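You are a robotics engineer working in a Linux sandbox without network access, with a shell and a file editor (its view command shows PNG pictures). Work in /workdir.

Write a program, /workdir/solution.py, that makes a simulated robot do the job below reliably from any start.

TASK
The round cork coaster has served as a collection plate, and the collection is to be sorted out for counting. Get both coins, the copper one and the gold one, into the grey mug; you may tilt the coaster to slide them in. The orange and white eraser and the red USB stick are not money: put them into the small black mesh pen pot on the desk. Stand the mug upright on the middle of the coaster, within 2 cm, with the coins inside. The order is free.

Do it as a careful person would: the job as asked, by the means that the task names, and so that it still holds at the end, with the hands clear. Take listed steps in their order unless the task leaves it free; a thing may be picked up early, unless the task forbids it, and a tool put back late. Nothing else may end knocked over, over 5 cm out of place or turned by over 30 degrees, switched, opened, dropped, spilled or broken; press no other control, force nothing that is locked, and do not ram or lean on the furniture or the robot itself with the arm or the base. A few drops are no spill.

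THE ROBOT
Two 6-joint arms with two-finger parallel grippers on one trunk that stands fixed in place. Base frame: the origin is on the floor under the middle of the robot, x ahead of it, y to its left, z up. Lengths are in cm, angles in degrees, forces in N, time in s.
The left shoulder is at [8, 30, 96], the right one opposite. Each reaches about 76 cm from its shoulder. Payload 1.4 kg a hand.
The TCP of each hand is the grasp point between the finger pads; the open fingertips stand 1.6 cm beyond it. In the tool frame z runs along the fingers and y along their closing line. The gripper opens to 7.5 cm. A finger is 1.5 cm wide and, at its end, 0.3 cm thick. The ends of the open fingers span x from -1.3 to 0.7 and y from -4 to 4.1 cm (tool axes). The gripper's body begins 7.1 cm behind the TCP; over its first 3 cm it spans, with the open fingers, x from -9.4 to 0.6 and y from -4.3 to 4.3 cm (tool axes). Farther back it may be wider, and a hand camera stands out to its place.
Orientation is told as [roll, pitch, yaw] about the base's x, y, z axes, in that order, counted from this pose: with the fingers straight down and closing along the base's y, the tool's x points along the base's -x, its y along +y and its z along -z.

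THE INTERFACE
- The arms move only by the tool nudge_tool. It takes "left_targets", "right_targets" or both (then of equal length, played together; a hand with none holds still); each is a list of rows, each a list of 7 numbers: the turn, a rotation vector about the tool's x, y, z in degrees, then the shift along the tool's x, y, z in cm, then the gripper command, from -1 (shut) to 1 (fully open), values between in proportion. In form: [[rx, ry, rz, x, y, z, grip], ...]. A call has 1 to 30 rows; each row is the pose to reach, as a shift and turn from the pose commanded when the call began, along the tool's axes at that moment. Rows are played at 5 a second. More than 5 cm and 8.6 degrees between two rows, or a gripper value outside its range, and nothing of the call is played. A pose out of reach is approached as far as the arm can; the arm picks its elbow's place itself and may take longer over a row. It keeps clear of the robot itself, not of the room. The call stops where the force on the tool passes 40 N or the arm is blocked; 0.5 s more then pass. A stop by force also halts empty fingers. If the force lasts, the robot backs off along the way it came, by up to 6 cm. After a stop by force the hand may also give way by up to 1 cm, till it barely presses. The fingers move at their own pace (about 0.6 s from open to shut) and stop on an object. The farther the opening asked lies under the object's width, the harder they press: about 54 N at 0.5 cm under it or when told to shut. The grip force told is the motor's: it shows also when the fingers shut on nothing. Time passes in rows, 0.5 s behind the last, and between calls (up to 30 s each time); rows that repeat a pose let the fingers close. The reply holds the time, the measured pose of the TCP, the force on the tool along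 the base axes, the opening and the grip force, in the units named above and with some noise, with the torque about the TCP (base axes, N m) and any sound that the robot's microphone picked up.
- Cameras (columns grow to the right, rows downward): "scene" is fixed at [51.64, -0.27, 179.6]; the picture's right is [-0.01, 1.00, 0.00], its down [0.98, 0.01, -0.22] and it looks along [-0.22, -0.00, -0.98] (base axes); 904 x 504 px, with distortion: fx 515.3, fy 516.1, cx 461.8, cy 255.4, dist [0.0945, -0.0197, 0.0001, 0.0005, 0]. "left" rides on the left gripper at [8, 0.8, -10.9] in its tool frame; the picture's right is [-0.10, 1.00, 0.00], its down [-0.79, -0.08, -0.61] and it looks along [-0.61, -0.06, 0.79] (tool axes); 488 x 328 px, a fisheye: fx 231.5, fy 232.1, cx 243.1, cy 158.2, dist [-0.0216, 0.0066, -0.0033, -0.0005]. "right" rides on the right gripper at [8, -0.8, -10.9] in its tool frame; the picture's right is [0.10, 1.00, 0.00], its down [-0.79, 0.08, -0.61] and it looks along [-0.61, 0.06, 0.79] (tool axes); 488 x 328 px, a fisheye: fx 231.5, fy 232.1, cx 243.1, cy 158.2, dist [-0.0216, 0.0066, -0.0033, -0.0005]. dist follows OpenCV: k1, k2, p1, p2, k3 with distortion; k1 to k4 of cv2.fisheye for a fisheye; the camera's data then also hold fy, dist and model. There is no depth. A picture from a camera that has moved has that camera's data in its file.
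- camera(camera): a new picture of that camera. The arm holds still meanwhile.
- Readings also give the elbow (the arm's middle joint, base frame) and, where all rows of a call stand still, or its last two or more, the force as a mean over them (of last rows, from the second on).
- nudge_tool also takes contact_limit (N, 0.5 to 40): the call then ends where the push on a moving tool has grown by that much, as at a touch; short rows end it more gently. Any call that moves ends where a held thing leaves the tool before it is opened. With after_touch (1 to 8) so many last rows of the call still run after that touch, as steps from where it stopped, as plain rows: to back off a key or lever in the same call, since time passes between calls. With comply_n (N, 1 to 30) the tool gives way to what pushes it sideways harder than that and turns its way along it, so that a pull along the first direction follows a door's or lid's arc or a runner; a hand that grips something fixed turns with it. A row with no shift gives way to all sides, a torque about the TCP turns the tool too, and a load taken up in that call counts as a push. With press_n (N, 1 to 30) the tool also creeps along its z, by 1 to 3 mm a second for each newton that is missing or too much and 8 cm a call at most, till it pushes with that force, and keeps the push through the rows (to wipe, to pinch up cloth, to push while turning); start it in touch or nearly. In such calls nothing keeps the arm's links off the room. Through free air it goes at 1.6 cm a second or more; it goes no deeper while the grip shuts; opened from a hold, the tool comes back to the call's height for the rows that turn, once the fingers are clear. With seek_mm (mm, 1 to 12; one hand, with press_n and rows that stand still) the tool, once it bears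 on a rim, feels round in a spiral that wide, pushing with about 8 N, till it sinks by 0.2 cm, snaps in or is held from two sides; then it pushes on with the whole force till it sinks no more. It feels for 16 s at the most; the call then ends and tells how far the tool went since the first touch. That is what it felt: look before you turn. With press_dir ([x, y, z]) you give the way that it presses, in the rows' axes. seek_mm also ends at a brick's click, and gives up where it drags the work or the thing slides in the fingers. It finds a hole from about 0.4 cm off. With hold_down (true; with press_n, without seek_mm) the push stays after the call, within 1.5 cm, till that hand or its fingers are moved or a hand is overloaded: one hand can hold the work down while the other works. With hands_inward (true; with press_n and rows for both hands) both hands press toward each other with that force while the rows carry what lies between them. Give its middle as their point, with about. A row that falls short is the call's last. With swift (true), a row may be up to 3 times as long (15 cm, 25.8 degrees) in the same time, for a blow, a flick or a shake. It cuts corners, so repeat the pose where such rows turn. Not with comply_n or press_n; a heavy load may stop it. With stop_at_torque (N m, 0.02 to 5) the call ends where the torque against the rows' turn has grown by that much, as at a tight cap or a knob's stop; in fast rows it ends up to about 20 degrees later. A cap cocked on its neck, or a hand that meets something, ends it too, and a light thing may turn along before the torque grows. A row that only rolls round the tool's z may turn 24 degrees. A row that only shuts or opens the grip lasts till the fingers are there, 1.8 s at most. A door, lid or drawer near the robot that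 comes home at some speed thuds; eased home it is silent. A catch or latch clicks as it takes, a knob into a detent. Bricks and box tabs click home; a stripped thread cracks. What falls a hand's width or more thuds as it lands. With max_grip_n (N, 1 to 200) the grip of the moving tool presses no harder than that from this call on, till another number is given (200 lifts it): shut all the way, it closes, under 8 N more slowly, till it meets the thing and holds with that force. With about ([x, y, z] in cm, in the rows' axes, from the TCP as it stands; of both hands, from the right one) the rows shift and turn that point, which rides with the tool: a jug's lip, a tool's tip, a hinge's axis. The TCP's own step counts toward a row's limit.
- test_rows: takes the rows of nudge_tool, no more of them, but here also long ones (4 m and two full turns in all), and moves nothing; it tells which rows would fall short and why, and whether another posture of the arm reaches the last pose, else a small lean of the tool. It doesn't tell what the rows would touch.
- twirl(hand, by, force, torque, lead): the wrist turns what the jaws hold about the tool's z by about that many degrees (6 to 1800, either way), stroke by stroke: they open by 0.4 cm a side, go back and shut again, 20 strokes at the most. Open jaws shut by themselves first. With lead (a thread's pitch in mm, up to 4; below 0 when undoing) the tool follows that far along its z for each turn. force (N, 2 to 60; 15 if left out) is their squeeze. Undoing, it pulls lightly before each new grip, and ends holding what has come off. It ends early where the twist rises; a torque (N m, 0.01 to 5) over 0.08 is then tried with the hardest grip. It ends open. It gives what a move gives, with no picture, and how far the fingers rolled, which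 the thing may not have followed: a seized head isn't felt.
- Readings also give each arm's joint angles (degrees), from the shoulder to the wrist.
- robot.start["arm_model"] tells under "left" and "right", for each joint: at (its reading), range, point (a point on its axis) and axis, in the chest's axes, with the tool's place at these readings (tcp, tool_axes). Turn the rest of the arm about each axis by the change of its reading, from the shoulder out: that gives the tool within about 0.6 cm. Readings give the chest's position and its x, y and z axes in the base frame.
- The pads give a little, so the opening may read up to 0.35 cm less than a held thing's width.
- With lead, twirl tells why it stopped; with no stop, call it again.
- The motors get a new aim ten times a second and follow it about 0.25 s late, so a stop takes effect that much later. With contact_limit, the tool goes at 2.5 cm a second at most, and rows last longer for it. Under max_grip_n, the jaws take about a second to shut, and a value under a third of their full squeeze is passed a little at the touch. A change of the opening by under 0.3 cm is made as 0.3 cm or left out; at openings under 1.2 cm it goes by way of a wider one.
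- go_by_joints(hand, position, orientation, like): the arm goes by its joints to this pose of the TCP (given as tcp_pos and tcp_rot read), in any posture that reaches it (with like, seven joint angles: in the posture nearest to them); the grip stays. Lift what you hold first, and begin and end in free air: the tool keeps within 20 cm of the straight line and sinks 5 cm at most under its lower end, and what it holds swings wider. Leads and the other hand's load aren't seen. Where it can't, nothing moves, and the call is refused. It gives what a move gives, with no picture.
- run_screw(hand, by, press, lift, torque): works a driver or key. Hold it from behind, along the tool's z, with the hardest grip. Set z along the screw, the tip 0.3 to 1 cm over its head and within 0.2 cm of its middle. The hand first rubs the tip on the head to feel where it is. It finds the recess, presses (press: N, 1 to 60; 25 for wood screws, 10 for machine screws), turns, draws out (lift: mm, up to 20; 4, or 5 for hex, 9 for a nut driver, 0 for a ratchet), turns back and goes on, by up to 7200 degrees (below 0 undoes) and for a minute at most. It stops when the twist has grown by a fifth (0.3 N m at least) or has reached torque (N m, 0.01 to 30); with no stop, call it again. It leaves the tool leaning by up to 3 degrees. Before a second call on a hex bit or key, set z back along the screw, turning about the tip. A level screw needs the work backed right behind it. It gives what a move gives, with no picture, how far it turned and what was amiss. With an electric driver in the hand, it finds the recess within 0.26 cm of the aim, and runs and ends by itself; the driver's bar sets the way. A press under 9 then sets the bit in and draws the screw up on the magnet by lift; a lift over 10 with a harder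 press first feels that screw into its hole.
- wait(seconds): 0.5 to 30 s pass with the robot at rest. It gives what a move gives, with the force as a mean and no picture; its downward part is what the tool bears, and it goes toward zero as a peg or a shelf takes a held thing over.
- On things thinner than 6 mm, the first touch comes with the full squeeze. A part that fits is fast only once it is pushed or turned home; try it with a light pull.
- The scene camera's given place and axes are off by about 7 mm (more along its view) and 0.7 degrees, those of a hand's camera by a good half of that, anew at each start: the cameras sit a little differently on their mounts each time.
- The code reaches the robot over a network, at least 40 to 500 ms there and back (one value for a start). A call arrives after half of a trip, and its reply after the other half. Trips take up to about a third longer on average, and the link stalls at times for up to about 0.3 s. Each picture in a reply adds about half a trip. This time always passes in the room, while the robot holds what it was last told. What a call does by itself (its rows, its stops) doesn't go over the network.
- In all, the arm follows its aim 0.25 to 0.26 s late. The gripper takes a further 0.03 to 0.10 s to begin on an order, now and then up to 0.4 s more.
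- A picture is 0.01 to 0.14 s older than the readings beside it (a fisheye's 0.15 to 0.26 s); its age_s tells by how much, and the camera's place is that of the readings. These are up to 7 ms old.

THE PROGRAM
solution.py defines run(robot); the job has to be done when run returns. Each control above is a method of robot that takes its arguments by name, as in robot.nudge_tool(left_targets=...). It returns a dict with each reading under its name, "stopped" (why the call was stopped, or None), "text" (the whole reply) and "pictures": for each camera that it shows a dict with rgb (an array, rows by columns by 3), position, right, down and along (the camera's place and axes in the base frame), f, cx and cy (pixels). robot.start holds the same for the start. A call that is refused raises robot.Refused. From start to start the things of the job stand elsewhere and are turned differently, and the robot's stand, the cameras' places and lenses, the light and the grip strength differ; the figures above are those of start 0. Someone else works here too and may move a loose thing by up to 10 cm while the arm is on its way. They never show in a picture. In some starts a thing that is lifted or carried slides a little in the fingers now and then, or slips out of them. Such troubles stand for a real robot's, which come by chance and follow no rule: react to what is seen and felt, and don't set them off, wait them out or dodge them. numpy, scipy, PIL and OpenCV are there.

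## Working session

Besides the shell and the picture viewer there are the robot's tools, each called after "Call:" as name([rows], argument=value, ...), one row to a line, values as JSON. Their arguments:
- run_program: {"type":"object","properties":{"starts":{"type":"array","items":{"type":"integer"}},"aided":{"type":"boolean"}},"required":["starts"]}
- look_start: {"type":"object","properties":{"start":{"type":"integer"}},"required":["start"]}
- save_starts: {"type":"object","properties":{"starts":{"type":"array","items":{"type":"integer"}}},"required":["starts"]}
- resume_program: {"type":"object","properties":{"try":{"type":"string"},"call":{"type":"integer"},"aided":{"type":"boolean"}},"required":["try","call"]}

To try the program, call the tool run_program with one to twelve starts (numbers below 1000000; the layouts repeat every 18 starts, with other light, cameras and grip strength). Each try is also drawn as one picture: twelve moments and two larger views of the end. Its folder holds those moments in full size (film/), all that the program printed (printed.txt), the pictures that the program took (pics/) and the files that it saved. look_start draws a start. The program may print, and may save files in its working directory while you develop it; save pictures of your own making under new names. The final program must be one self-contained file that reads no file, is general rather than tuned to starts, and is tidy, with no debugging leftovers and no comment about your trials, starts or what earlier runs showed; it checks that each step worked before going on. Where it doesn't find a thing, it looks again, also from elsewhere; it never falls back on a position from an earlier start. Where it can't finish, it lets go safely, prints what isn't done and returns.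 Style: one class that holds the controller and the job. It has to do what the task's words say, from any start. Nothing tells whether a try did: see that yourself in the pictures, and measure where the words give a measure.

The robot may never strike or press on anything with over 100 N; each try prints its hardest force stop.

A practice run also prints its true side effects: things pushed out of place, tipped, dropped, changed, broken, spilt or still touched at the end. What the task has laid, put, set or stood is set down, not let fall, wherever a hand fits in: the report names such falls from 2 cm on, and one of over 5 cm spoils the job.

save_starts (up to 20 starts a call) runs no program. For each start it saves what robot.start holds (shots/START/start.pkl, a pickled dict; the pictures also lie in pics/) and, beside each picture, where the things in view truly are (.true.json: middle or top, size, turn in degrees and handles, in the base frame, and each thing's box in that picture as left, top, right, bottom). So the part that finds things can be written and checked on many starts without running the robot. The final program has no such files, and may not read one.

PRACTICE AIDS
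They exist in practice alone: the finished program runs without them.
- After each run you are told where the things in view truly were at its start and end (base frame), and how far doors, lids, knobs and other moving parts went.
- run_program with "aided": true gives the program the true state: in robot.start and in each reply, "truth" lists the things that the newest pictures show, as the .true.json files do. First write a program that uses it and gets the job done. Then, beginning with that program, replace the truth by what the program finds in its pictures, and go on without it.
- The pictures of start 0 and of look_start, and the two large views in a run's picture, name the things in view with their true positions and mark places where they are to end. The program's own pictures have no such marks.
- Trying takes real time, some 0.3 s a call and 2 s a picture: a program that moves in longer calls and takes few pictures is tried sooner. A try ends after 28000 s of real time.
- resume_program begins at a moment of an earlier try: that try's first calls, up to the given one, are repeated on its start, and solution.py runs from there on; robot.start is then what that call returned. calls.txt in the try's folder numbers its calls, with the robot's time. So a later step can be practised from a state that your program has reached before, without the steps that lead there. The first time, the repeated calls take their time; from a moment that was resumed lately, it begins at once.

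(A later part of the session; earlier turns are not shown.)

```bash
cd /workdir && ls && wc -l src/* dev/* && cat src/a_head.py src/b_vision.py
```

```text
dev
pics
runs
shots
solution.py
src
start0
      92 src/a_head.py
     346 src/b_vision.py
      99 src/c_arm.py
     711 src/d_job.py
     136 dev/base.py
      15 dev/c1.py
      50 dev/e1.py
      20 dev/f1.py
      55 dev/f2.py
      43 dev/fit.py
    9571 dev/h.png
    9928 dev/m0.png
    9851 dev/m1.png
   14726 dev/m2.png
      24 dev/p1.py
      40 dev/p2.py
      46 dev/p3.py
      29 dev/p4.py
      13 dev/p5.py
      15 dev/p6.py
      26 dev/pl.py
       9 dev/sheet.py
       9 dev/summ.py
       9 dev/t2.py
       9 dev/t3.py
      12 dev/t4.py
      14 dev/tr.py
      49 dev/truecam.py
   13495 dev/v.png
      17 dev/v1.py
      33 dev/vt.py
      17 dev/vt2.py
   59509 total
"""Sorts out the collection plate: coins into the mug, the mug onto the coaster,
the eraser and the USB stick into the pen pot.

The scene camera finds the things roughly. Before every touch the hand's own camera
finds them again, because the arms stand a little off their readings and things get moved.
Lengths are in cm; angles are in degrees unless they are joint angles.
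"""
import cv2
import numpy as np
from scipy.optimize import least_squares
from scipy.spatial.transform import Rotation

HANDS = ("left", "right")
UP = np.array([0.0, 0.0, 1.0])

# The desk and the things on it.
DESK = 75.0
COASTER_RADIUS, COASTER_THICK = 5.0, 0.6
COIN_RADIUS, COIN_THICK = 1.2, 0.2
MUG_RADIUS, MUG_WALL, MUG_HEIGHT = 3.9, 0.4, 9.5
POT_RADIUS, POT_HEIGHT = 4.0, 9.8
BARS = {  # whole length, length of the coloured part, width, height, hue of the coloured part
    "eraser": dict(length=6.2, coloured=4.0, width=2.2, height=1.2, hue=(14, 62)),
    "USB stick": dict(length=5.4, coloured=4.2, width=1.8, height=0.8, hue=(-25, 13)),
}
THINGS = ("mug", "coaster", "pen pot", *BARS)

# The robot. Shapes of the hand are in tool axes, with y counted from the face of a finger.
FULL_OPEN, TIP = 7.5, 1.6
FINGER_FRONT = np.array([[0.55, 0.29, 1.6], [0.55, 0.45, 0.8], [0.55, 0.6, 0], [0.55, 0.77, -1],
                         [0.55, 1.18, -2], [0.55, 1.59, -3], [0.55, 2.02, -4], [0.55, 2.38, -5]])
FINGER_BACK = np.array([[-0.6, 0.03, 1.6], [-1.16, 0.05, 1], [-2.09, 0.08, 0], [-3.01, 0.13, -1],
                        [-3.93, 0.2, -2], [-4.85, 0.24, -3]])
PLATE_FRONT, PLATE_BOTTOM, PLATE_TOP = 16.3, 85.0, 89.8
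WORK_MIDDLE, WORK_REACH = np.array([45.0, -16.0, DESK]), 56

# How things are handled.
TRAVEL_HEIGHT = 90.0
COIN_OPENING, RIM_OPENING = 3.7, 3.0
RIM_GRIP_DEPTH, MUG_LIFT = 2.4, 2.6
COIN_IN_HAND = np.array([[-COIN_RADIUS, 0, TIP], [COIN_RADIUS, 0, TIP]])


# ------------------------------------------------------------------ geometry

def unit(degrees):
    """Level unit vectors with the given headings."""
    angle = np.radians(degrees)
    return np.stack([np.cos(angle), np.sin(angle), np.zeros_like(angle)], -1)


def heading(vector):
    return np.degrees(np.arctan2(vector[..., 1], vector[..., 0]))


def wrapped(degrees, period=360):
    return (degrees + period / 2) % period - period / 2


def at_height(xy, z):
    return np.array([xy[0], xy[1], z], float)


def apart(a, b):
    """Level distance between two places."""
    return float(np.hypot(a[0] - b[0], a[1] - b[1]))


def turn(vector):
    return Rotation.from_rotvec(vector, degrees=True).as_matrix()


def turn_vector(matrix):
    return Rotation.from_matrix(matrix).as_rotvec(degrees=True)


def tool_axes(yaw, lean=0.0, roll=0.0):
    """The tool's axes as columns. With a positive lean the fingers point ahead along the yaw."""
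    angles = np.stack(np.broadcast_arrays(roll, -lean, yaw), -1)
    return Rotation.from_euler("xyz", angles, degrees=True).as_matrix() @ np.diag([-1.0, 1, -1])


def along_line(corners, count):
    """Points spread over each piece of a polyline."""
    share = (np.arange(count) + 0.5) / count
    return (corners[:-1, None] + np.diff(corners, axis=0)[:, None] * share[:, None]).reshape(-1, 3)


def on_fingers(points, opening):
    """Points of one finger's shape, placed on both fingers."""
    return np.vstack([(points + [0, opening / 2, 0]) * [1, side, 1] for side in (-1, 1)])


# ------------------------------------------------------------------ pictures

def project(view, points):
    """Pixels at which the view shows the points."""
    x, y, z = np.moveaxis((points - view["position"]) @ view["axes"], -1, 0)
    k = view["dist"]
    if view["model"] == "fisheye":
        radius = np.hypot(x, y) + 1e-9
        angle = np.arctan2(radius, z)
        scale = angle * np.polyval([k[3], k[2], k[1], k[0], 1], angle ** 2) / radius
        u, v = x * scale, y * scale
    else:
        x, y = x / np.maximum(z, 1), y / np.maximum(z, 1)
        square = np.minimum(x * x + y * y, 2.0)
        scale = np.polyval([k[4], k[1], k[0], 1], square)
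        u = x * scale + 2 * k[2] * x * y + k[3] * (square + 2 * x * x)
        v = y * scale + 2 * k[3] * x * y + k[2] * (square + 2 * y * y)
    return np.stack([view["cx"] + view["f"] * u, view["cy"] + view["fy"] * v], -1)


def sample(image, pixels):
    pixels = np.asarray(pixels, np.float32)
    return cv2.remap(image, pixels[..., 0], pixels[..., 1], cv2.INTER_LINEAR)


def blurred(image, sigma):
    return cv2.GaussianBlur(image, (0, 0), sigma)


def balanced(rgb):
    """The picture without its colour cast: the desk and the robot, its least warm parts, become grey."""
    rgb = rgb.astype(np.float32)
    patches = cv2.blur(rgb, (5, 5))[::4, ::4].reshape(-1, 3)
    patches = patches[(patches.min(1) > 12) & (patches.max(1) < 200)]
    if len(patches) < 100:
        return rgb
    warmth = patches[:, 0] / patches[:, 2]
    low, high = np.percentile(warmth, [10, 40])
    grey = patches[(warmth >= low) & (warmth <= high)].mean(0)
    return rgb * (grey.mean() / grey)


def corrected(view, error):
    """The view tilted about its pivot by error[0] and error[1], and raised by error[2]."""
    tilt = turn([error[0], error[1], 0])
    position = view["pivot"] + tilt @ (view["position"] - view["pivot"]) + error[2] * UP
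    return dict(view, position=position, axes=tilt @ view["axes"])


def posed(view, position, tool):
    """A hand's view, given in tool axes, for the hand at a pose."""
    return dict(view, position=position + tool @ view["position"], axes=tool @ view["axes"], pivot=position)


def plan_view(view, centre, reach, height, step):
    """A level square as seen from straight above: its picture, where it is visible, its points."""
    ticks = np.arange(-reach, reach + step / 2, step)
    points = np.stack(np.meshgrid(centre[0] + ticks, centre[1] + ticks, [height], indexing="ij"), -1)[:, :, 0]
    pixels = project(view, points)
    sight = view["position"] - points
    usable = (sight[..., 2] > 0.22 * np.linalg.norm(sight, axis=-1)) & (points[..., 0] > PLATE_FRONT - 6)
    return sample(view["rgb"], pixels), (sample(view["clear"], pixels) > 0.99) & usable, points


def corkiness(rgb):
    return np.log(np.maximum(rgb[..., 0] - 0.7 * rgb[..., 2], 0) + 15)


def whiteness(rgb):
    return np.log(rgb.min(-1) + 15)


def brightness(rgb):
    return np.log(rgb.mean(-1) + 15)


def log_colours(rgb):
    return np.log(rgb + 15)


def saturation(rgb):
    return 1 - (rgb.min(-1) + 8) / (rgb.max(-1) + 8)


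def slopes(image, sigma):
    """Gradients along the first and the second axis, each with a channel axis."""
    return [np.atleast_3d(g) for g in np.gradient(blurred(image, sigma), axis=(0, 1))]


def edge_directions(image, sigma, faint):
    """The direction of edges and lines of either polarity, as doubled angles."""
    a, b = slopes(image, sigma)
    energy = (a * a + b * b + faint ** 2).sum(-1)
    return (a * a - b * b).sum(-1) / energy, (2 * a * b).sum(-1) / energy


def ring_score(image, seen, radius, width, faint, falling):
    """For each pixel, how well a circle round it follows edges (if falling: edges that are darker outside)."""
    size = int(radius + 3 * width)
    a, b = np.mgrid[-size:size + 1, -size:size + 1]
    ring = np.exp(-0.5 * ((np.hypot(a, b) - radius) / width) ** 2)
    ring /= ring.sum()
    angle = np.arctan2(b, a)
    if falling:
        a, b = (g[..., 0] for g in slopes(image, 1.0))
        fields = [-g / np.sqrt(a * a + b * b + faint ** 2) for g in (a, b)]
    else:
        fields, angle = edge_directions(image, 0.8, faint), 2 * angle
    seen = cv2.erode(seen.astype(np.float32), np.ones((3, 3)))

    def summed(field, kernel):
        return cv2.filter2D(field * seen, -1, kernel.astype(np.float32), borderType=cv2.BORDER_CONSTANT)

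    total = summed(fields[0], ring * np.cos(angle)) + summed(fields[1], ring * np.sin(angle))
    return total / np.maximum(summed(np.ones_like(seen), ring), 0.55)


def disc_mean(values, seen, radius):
    disc = cv2.getStructuringElement(cv2.MORPH_ELLIPSE, (2 * int(radius) + 1,) * 2).astype(np.float32)
    seen = seen.astype(np.float32)
    return cv2.filter2D(values * seen, -1, disc) / (cv2.filter2D(seen, -1, disc) + 1)


def find_edges(image, clear, pixels, normals, reach, falling):
    """The strongest edge near each pixel along its normal, and whether it can be trusted."""
    offsets = np.arange(-reach - 1, reach + 1.01, 0.25)
    lines = pixels[:, None] + offsets[:, None] * normals[:, None]
    sideways = normals[:, None, ::-1] * [1, -1]
    values = sum(np.atleast_3d(sample(image, lines + k * sideways)) for k in (-1, 0, 1)) / 3
    fall = values[:, :-8] - values[:, 8:]
    strength = fall[..., 0] if falling else np.sqrt((fall ** 2).mean(-1))
    best = strength.argmax(1)
    good = (sample(clear, lines).min(1) > 0.99) & (strength.max(1) > 0.05)
    good &= (best > 0) & (best < strength.shape[1] - 1)
    return pixels + offsets[4:-4][best, None] * normals, good


def image_normals(view, points, tangents):
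    """Pixels of points on an outline and its normals there; they point outward on a circle seen from above."""
    pixels = project(view, points)
    along = project(view, points + 0.05 * tangents) - pixels
    return pixels, along[:, ::-1] * [-1, 1] / np.linalg.norm(along, axis=1)[:, None]


def fit_circles(view, image, state, circles, falling, reaches):
    """Fits level circles (radius, height) round one centre to the picture's edges.

    The state is that centre and the error of the view. Gives the middle of the first circle,
    the error and the share of the outline that lies on edges.
    """
    angles = np.arange(0, 360, 4)
    shape = np.vstack([radius * unit(angles) + height * UP for radius, height in circles])
    tangents = np.tile(unit(angles + 90), (len(circles), 1))
    image, doubt, misfit = blurred(image, 0.7), np.array(view["doubt"])[[0, 0, 1]], np.zeros(0)
    for reach in reaches:
        pixels, normals = image_normals(corrected(view, state[2:]), shape + at_height(state, 0), tangents)
        edges, good = find_edges(image, view["clear"], pixels, normals, reach, falling)
        if good.sum() < 12:
            break

        def residuals(s):
            off = project(corrected(view, s[2:]), shape[good] + at_height(s, 0)) - edges[good]
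            return (off * normals[good]).sum(1)

        soft = max(0.5, reach / 5)
        for _ in range(3):
            weights = 0.4 / np.hypot(1, residuals(state) / soft)
            state = least_squares(lambda s: np.r_[weights * residuals(s), s[2:] / doubt], state, max_nfev=4).x
        misfit = residuals(state)
    return at_height(state, circles[0][1]), state[2:], float((np.abs(misfit) < 1.0).sum() / len(shape))


def round_thing_scores(view, name, centre, reach, floor):
    """How much each place looks like the coaster, the mug or the pen pot, and those places."""
    step = 0.2

    def ring(feature, radius, height, width, faint, falling):
        rgb, seen, points = plan_view(view, centre, reach + 5, height, step)
        score = ring_score(feature(rgb), seen, radius / step, width / step, faint, falling)
        return score, rgb, seen, points

    if name == "coaster":
        score, rgb, seen, points = ring(corkiness, COASTER_RADIUS, DESK + COASTER_THICK, 0.2, 0.06, True)
        cork = disc_mean(saturation(rgb), seen, COASTER_RADIUS / step)
        return score * np.clip(cork / 0.12, 0, 1), points
    if name == "mug":
        score, _, _, points = ring(whiteness, MUG_RADIUS, floor + MUG_HEIGHT, 0.15, 0.05, True)
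        return score, points
    rim, rgb, seen, points = ring(brightness, POT_RADIUS - 0.15, DESK + POT_HEIGHT, 0.18, 0.015, False)
    foot = ring(brightness, POT_RADIUS - 0.2, DESK + 0.3, 0.22, 0.015, False)[0]
    pale = disc_mean(brightness(rgb), seen, POT_RADIUS / step) - cv2.blur(brightness(rgb), (90, 90))
    return (rim + foot + 2 * np.minimum(rim, foot)) / 4 * np.clip((0.25 - pale) / 0.2, 0, 1), points


def find_round_thing(view, name, centre, reach, floor=DESK):
    """The middle of the top of the coaster, the mug or the pen pot and the view's error, or None."""
    tilt, lift = view["doubt"]
    across = unit(heading(at_height(centre, 0) - view["position"]) + 90)[:2]
    tilts = (0, -tilt, tilt) if tilt > 2 else (0,)
    lifts = (0, -lift, lift) if lift else (0,)
    best = 0, None, None
    for error in (np.r_[a * across, b] for a in tilts for b in lifts):
        score, points = round_thing_scores(corrected(view, error), name, centre, reach, floor)
        peak = np.unravel_index(score.argmax(), score.shape)
        if score[peak] > best[0]:
            best = score[peak], points[peak], error
    score, place, guess = best
    feature, circles, needed = {
        "coaster": (corkiness, [(COASTER_RADIUS, DESK + COASTER_THICK)], 0.55),
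        "mug": (whiteness, [(MUG_RADIUS, floor + MUG_HEIGHT - 0.15)], 0.68),
        "pen pot": (brightness, [(POT_RADIUS - 0.15, DESK + POT_HEIGHT), (POT_RADIUS - 0.2, DESK + 0.3)], 0.4)}[name]
    DEBUG.append((name, round(float(score), 2)))
    if score < needed:
        return None
    if not lift:
        return place, guess
    reaches = (4, 3) if name == "pen pot" else (7, 5, 3, 2)
    place, error, share = fit_circles(view, feature(view["rgb"]), np.r_[place[:2], guess], circles,
                                      name != "pen pot", reaches)
    DEBUG.append(('share', round(share, 2), error.round(1).tolist()))
    return (place, error) if share > (0.15 if name == "pen pot" else 0.35) else None


def find_bar(view, name, centre, reach):
    """The middle of the eraser or the USB stick and the heading of its pale end, or None."""
    bar, step = BARS[name], 0.08 if view["model"] == "fisheye" else 0.14
    rgb, seen, points = plan_view(view, centre, reach + 4, DESK + bar["height"] / 2, step)
    colour = colour_of(blurred(rgb, 1.0), name) * seen
    best = 1.0, None
    for level in (14, 30, 60, 100):
        seeds = cv2.morphologyEx((colour > level).astype(np.uint8), cv2.MORPH_CLOSE, np.ones((5, 5)))
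        _, labels, stats, _ = cv2.connectedComponentsWithStats(seeds)
        area = stats[:, cv2.CC_STAT_AREA] * step ** 2
        for label in np.flatnonzero((area > 4) & (area < 30)):
            blob = labels == label
            strength = np.percentile(colour[blob], 75)
            if strength < max(22, 1.3 * level):
                continue
            blob &= colour > 0.45 * strength
            doubt, pose = match_bar(view, bar, points[blob], step)
            DEBUG.append((name, round(doubt, 2), pose[0][:2].round(1).tolist()))
            if doubt < best[0]:
                best = doubt, pose
    return best[1]


def colour_of(rgb, name):
    """How strongly each pixel has the colour of the eraser's sleeve or of the USB stick's body."""
    hue = wrapped(cv2.cvtColor(rgb / 255, cv2.COLOR_RGB2HSV)[..., 0])
    low, high = BARS[name]["hue"]
    return np.ptp(rgb, axis=-1) * ((hue > low) & (hue < high))


def match_bar(view, bar, points, step):
    """Fits a bar's coloured part to a blob. Gives a doubt (under 1 for a match), the bar's middle and heading."""
    sight = points.mean(0) - view["position"]
    smear = sight * [1, 1, 0] / -sight[2] * bar["height"]
    ways, yaws = unit(np.arange(0, 360, 7.5)), np.arange(0.0, 180, 1.0)
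    extent = (points @ ways.T).max(0) + step / 2
    middle = 2 * extent @ ways / len(ways) + points[0, 2] * UP
    model = (bar["coloured"] * np.abs(unit(yaws) @ ways.T) + bar["width"] * np.abs(unit(yaws + 90) @ ways.T)
             + np.abs(ways @ smear)) / 2
    misfit = extent - ways @ middle - model
    best = misfit.std(1).argmin()
    pale = bar["length"] - bar["coloured"]

    def whiteness_at(yaw):
        spots = [middle + (bar["length"] / 2 + a) * unit(yaw) + b * unit(yaw + 90)
                 for a in (-0.2, 0.2) for b in (-0.3, 0.3)]
        return whiteness(sample(view["rgb"], project(view, np.array([spots])))).mean()

    ends = [whiteness_at(yaws[best] + flip) for flip in (0, 180)]
    yaw = yaws[best] + 180 * np.argmax(ends)
    plain_ends = max(0.0, 1 - abs(ends[0] - ends[1]) / 0.3)
    doubt = np.hypot(misfit[best].std() / 0.25, misfit[best].mean() / 0.5) + 0.4 * plain_ends
    DEBUG2.append((misfit[best].std(), misfit[best].mean(), abs(ends[0] - ends[1]), middle))
    return doubt, (middle + pale / 2 * unit(yaw), yaw)


def coin_scores(view, centre, reach, floor):
    """How much each place looks like a coin, and those places."""
    step = 0.07 if view["model"] == "fisheye" else 0.15
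    rgb, seen, points = plan_view(view, centre, reach + 1.5, floor + COIN_THICK / 2, step)
    return ring_score(log_colours(rgb), seen, COIN_RADIUS / step, 0.09 / step + 0.2, 0.025, False), points


def peaks(score, points, least, spacing):
    """The places of the highest scores, best first and at least spacing apart."""
    score, found = score.copy(), []
    while score.max() > least:
        found.append(points[np.unravel_index(score.argmax(), score.shape)])
        DEBUG.append(('peak', round(float(score.max()), 2), found[-1][:2].round(1).tolist()))
        score[np.linalg.norm(points - found[-1], axis=-1) < spacing] = 0
    return found


def handle_scores(view, rim):
    """For every tenth degree round the mug, how much a handle seems to stand out there."""
    ways = unit(np.arange(0, 360, 10))[:, None, None]
    across = np.cross(UP, ways)
    arc = np.array([[4.7, -1.5], [5.3, -1.4], [5.9, -1.5], [6.5, -1.8], [7.0, -2.4]])[None, :, None]
    points = rim + arc[..., :1] * ways + arc[..., 1:] * UP + np.array([-1.1, 0, 1.1])[:, None] * across
    pixels = project(view, points).reshape(36, -1, 2)
    values = sample(blurred(whiteness(view["rgb"]), 0.8), pixels).reshape(36, -1, 3)
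    clear = sample(view["clear"], pixels).reshape(36, -1, 3).min(-1)
    return (np.clip(values[..., 1] - values[..., ::2].max(-1), -0.1, 0.4) * clear).mean(1)


def mount_shift(view, opening):
    """How far a hand's camera sits from its told place, from the outline of the fingers. All in tool axes."""
    lines = [on_fingers(line, opening).reshape(2, -1, 3)[side] for line in (FINGER_FRONT, FINGER_BACK) for side in (0, 1)]
    points = np.vstack([along_line(line, 3) for line in lines])
    tangents = np.vstack([np.repeat(np.diff(line, axis=0), 3, axis=0) for line in lines])
    image = log_colours(view["rgb"])
    ticks = np.arange(-1.2, 1.21, 0.15)
    shifts = np.stack(np.meshgrid(ticks, ticks, ticks), -1).reshape(-1, 3)
    pixels = project(view, points - shifts[:, None])
    down, right = image_normals(view, points, tangents)[1].T[::-1]
    first, second = (sample(blurred(field, 1.2), pixels) for field in edge_directions(image, 0.9, 0.02))
    score = (first * (down ** 2 - right ** 2) + second * 2 * down * right).mean(1) - 0.02 * (shifts ** 2).sum(1)
    shift = shifts[score.argmax()]
    for reach in (4, 2):
        pixels, normals = image_normals(view, points - shift, tangents)
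        edges, good = find_edges(blurred(image, 0.9), np.ones_like(view["clear"]), pixels, normals, reach, False)
        shift = least_squares(lambda s: np.r_[((project(view, points - s) - edges) * normals).sum(1)[good], s],
                              shift, loss="cauchy", f_scale=0.7).x
    return shift, score.max()


def hide(view, points):
    """Marks the outline of a convex body as blocked in the view."""
    ahead = points[(points - view["position"]) @ view["axes"][:, 2] > 1]
    if len(ahead) > 2:
        cv2.fillConvexPoly(view["clear"], cv2.convexHull(project(view, ahead).astype(np.int32)), 0)


def cylinder(top, radius, height):
    ring = top + radius * unit(np.arange(0, 360, 15))
    return np.vstack([ring, ring - height / 2 * UP, ring - height * UP])


def box(xs, ys, zs):
    return np.stack(np.meshgrid(xs, ys, zs), -1).reshape(-1, 3).astype(float)

DEBUG = []; DEBUG2 = []
```

```bash
cd /workdir && cat src/c_arm.py
```

```text
# ------------------------------------------------------------------ the arms

def arm_of(start, hand):
    """The arm's model in the base frame, with the joint ranges that the plans keep to."""
    model = {key: np.array(value, float) for key, value in start["arm_model"][hand].items()}
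    used = np.linalg.norm(model["axis"], axis=1) > 0.5
    chest, origin = np.array(start["chest axes"]).T, np.array(start["chest position"])
    axes = model["axis"][used] @ chest.T
    limits = model["range"][used] + [4, -4]
    limits[1, 0], limits[2, 0], limits[3, 1] = -12, 20, 68  # elbow not far back, arm not straight, wrist not folded
    return dict(used=used, at=np.radians(model["at"][used]), limits=np.radians(limits),
                points=model["point"][used] @ chest.T + origin, axes=axes / np.linalg.norm(axes, axis=1)[:, None],
                tcp=chest @ model["tcp"] + origin, tool=Rotation.from_matrix(chest @ model["tool_axes"].T).as_matrix())


def forward(arm, joints):
    """For rows of joint angles: the TCP, the tool's axes, and a point and the axis of each joint."""
    rotation, shift = np.tile(np.eye(3), (len(joints), 1, 1)), np.zeros((len(joints), 3))
    points, axes = [], []
    for point, axis, angle in zip(arm["points"], arm["axes"], (joints - arm["at"]).T):
        points.append(rotation @ point + shift)
        axes.append(rotation @ axis)
        rotation = rotation @ Rotation.from_rotvec(np.outer(angle, axis)).as_matrix()
        shift = points[-1] - rotation @ point
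    return rotation @ arm["tcp"] + shift, rotation @ arm["tool"], np.stack(points, 1), np.stack(axes, 1)


def inverse(arm, positions, tools):
    """Joint angles for rows of tool poses, and which of the poses they reach."""
    joints = np.tile(arm["at"], (len(positions), 1))
    joints[:, 0] = np.radians(heading(positions - arm["points"][0])) * arm["axes"][0, 2]
    for _ in range(25):
        tcp, tool, points, axes = forward(arm, joints)
        miss = np.hstack([positions - tcp, 20 * Rotation.from_matrix(tools @ tool.swapaxes(1, 2)).as_rotvec()])
        if np.abs(miss).max() < 0.02:
            break
        jacobian = np.concatenate([np.cross(axes, tcp[:, None] - points), 20 * axes], 2)
        step = np.linalg.solve(jacobian @ jacobian.swapaxes(1, 2) + np.eye(6), jacobian @ miss[..., None])[..., 0]
        step *= 0.5 / np.maximum(np.abs(step).max(1, keepdims=True), 0.5)
        joints = np.clip(joints + step, *arm["limits"].T)
    return joints, np.abs(miss).max(1) < 0.1


def finger_shape(opening):
    """Points along the edges of both fingers."""
    front = np.vstack([FINGER_FRONT, [0.55, 2.6, -7.1]])
    back = np.vstack([FINGER_BACK, [-9.4, 0.3, -7.1]])
    edges = [np.vstack([line[:1], along_line(line, 2), line[-1:]]) for line in (front, front * [1, 0, 1], back)]
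    return on_fingers(np.vstack(edges), opening)


def hand_shape(hand, opening):
    """Balls that stand for the fingers, the gripper's body and the camera: middles and radii."""
    fingers = finger_shape(opening)
    body = box(np.linspace(-9.4, 0.6, 5), np.linspace(-4.3, 4.3, 4), [-7.1, -10])
    side = 0.8 if hand == "left" else -0.8
    balls = np.array([[8, side, -10.9, 1.9], [5, side, -11.5, 1.2], [2, side, -12, 1.2],
                      [-4.4, 0, -13, 2.9], [-4.4, 0, -17, 2.9]])
    return np.vstack([fingers, body, balls[:, :3]]), np.r_[np.zeros(len(fingers) + len(body)), balls[:, 3]]


def handle_points(rim, way):
    return rim + np.outer([4.9, 6.0, 6.9, 6.9], unit(way)) - np.outer([2.2, 2.2, 3.2, 5.0], UP)


def distance_to_tube(points, top, radius, wall):
    offset = points - top
    sideways = np.abs(np.hypot(offset[..., 0], offset[..., 1]) - radius + wall / 2) - wall / 2
    return np.hypot(np.maximum(sideways, 0), np.maximum(offset[..., 2], 0))


def choices(*values):
    """All combinations of the values, as one array for each."""
    return [grid.ravel() for grid in np.meshgrid(*[np.asarray(v, float) for v in values], indexing="ij")]


def resting_positions(place, floor, tools, aims, opening):
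    """TCP positions that put each tool's point of aim over the place, with the fingertips on the floor."""
    tips = on_fingers(np.array([FINGER_FRONT[0], FINGER_BACK[0]]), opening)
    positions = place - (tools @ aims[..., None])[..., 0]
    positions[:, 2] = floor - (tools[:, 2] @ tips.T).min(1)
    return positions


def in_rows(start, path, pace):
    """The path of poses from the start, cut into steps that make a row each."""
    rows = []
    for position, tool in path:
        shift, twist = position - start[0], turn_vector(tool @ start[1].T)
        count = max(1, int(np.ceil(max(np.linalg.norm(shift) / pace, np.linalg.norm(twist) / 5.5))))
        rows += [(start[0] + shift * k / count, turn(twist * k / count) @ start[1]) for k in range(1, count + 1)]
        start = position, tool
    return rows


def angle_between(tool, other):
    return np.linalg.norm(turn_vector(tool @ other.T), axis=-1)
```

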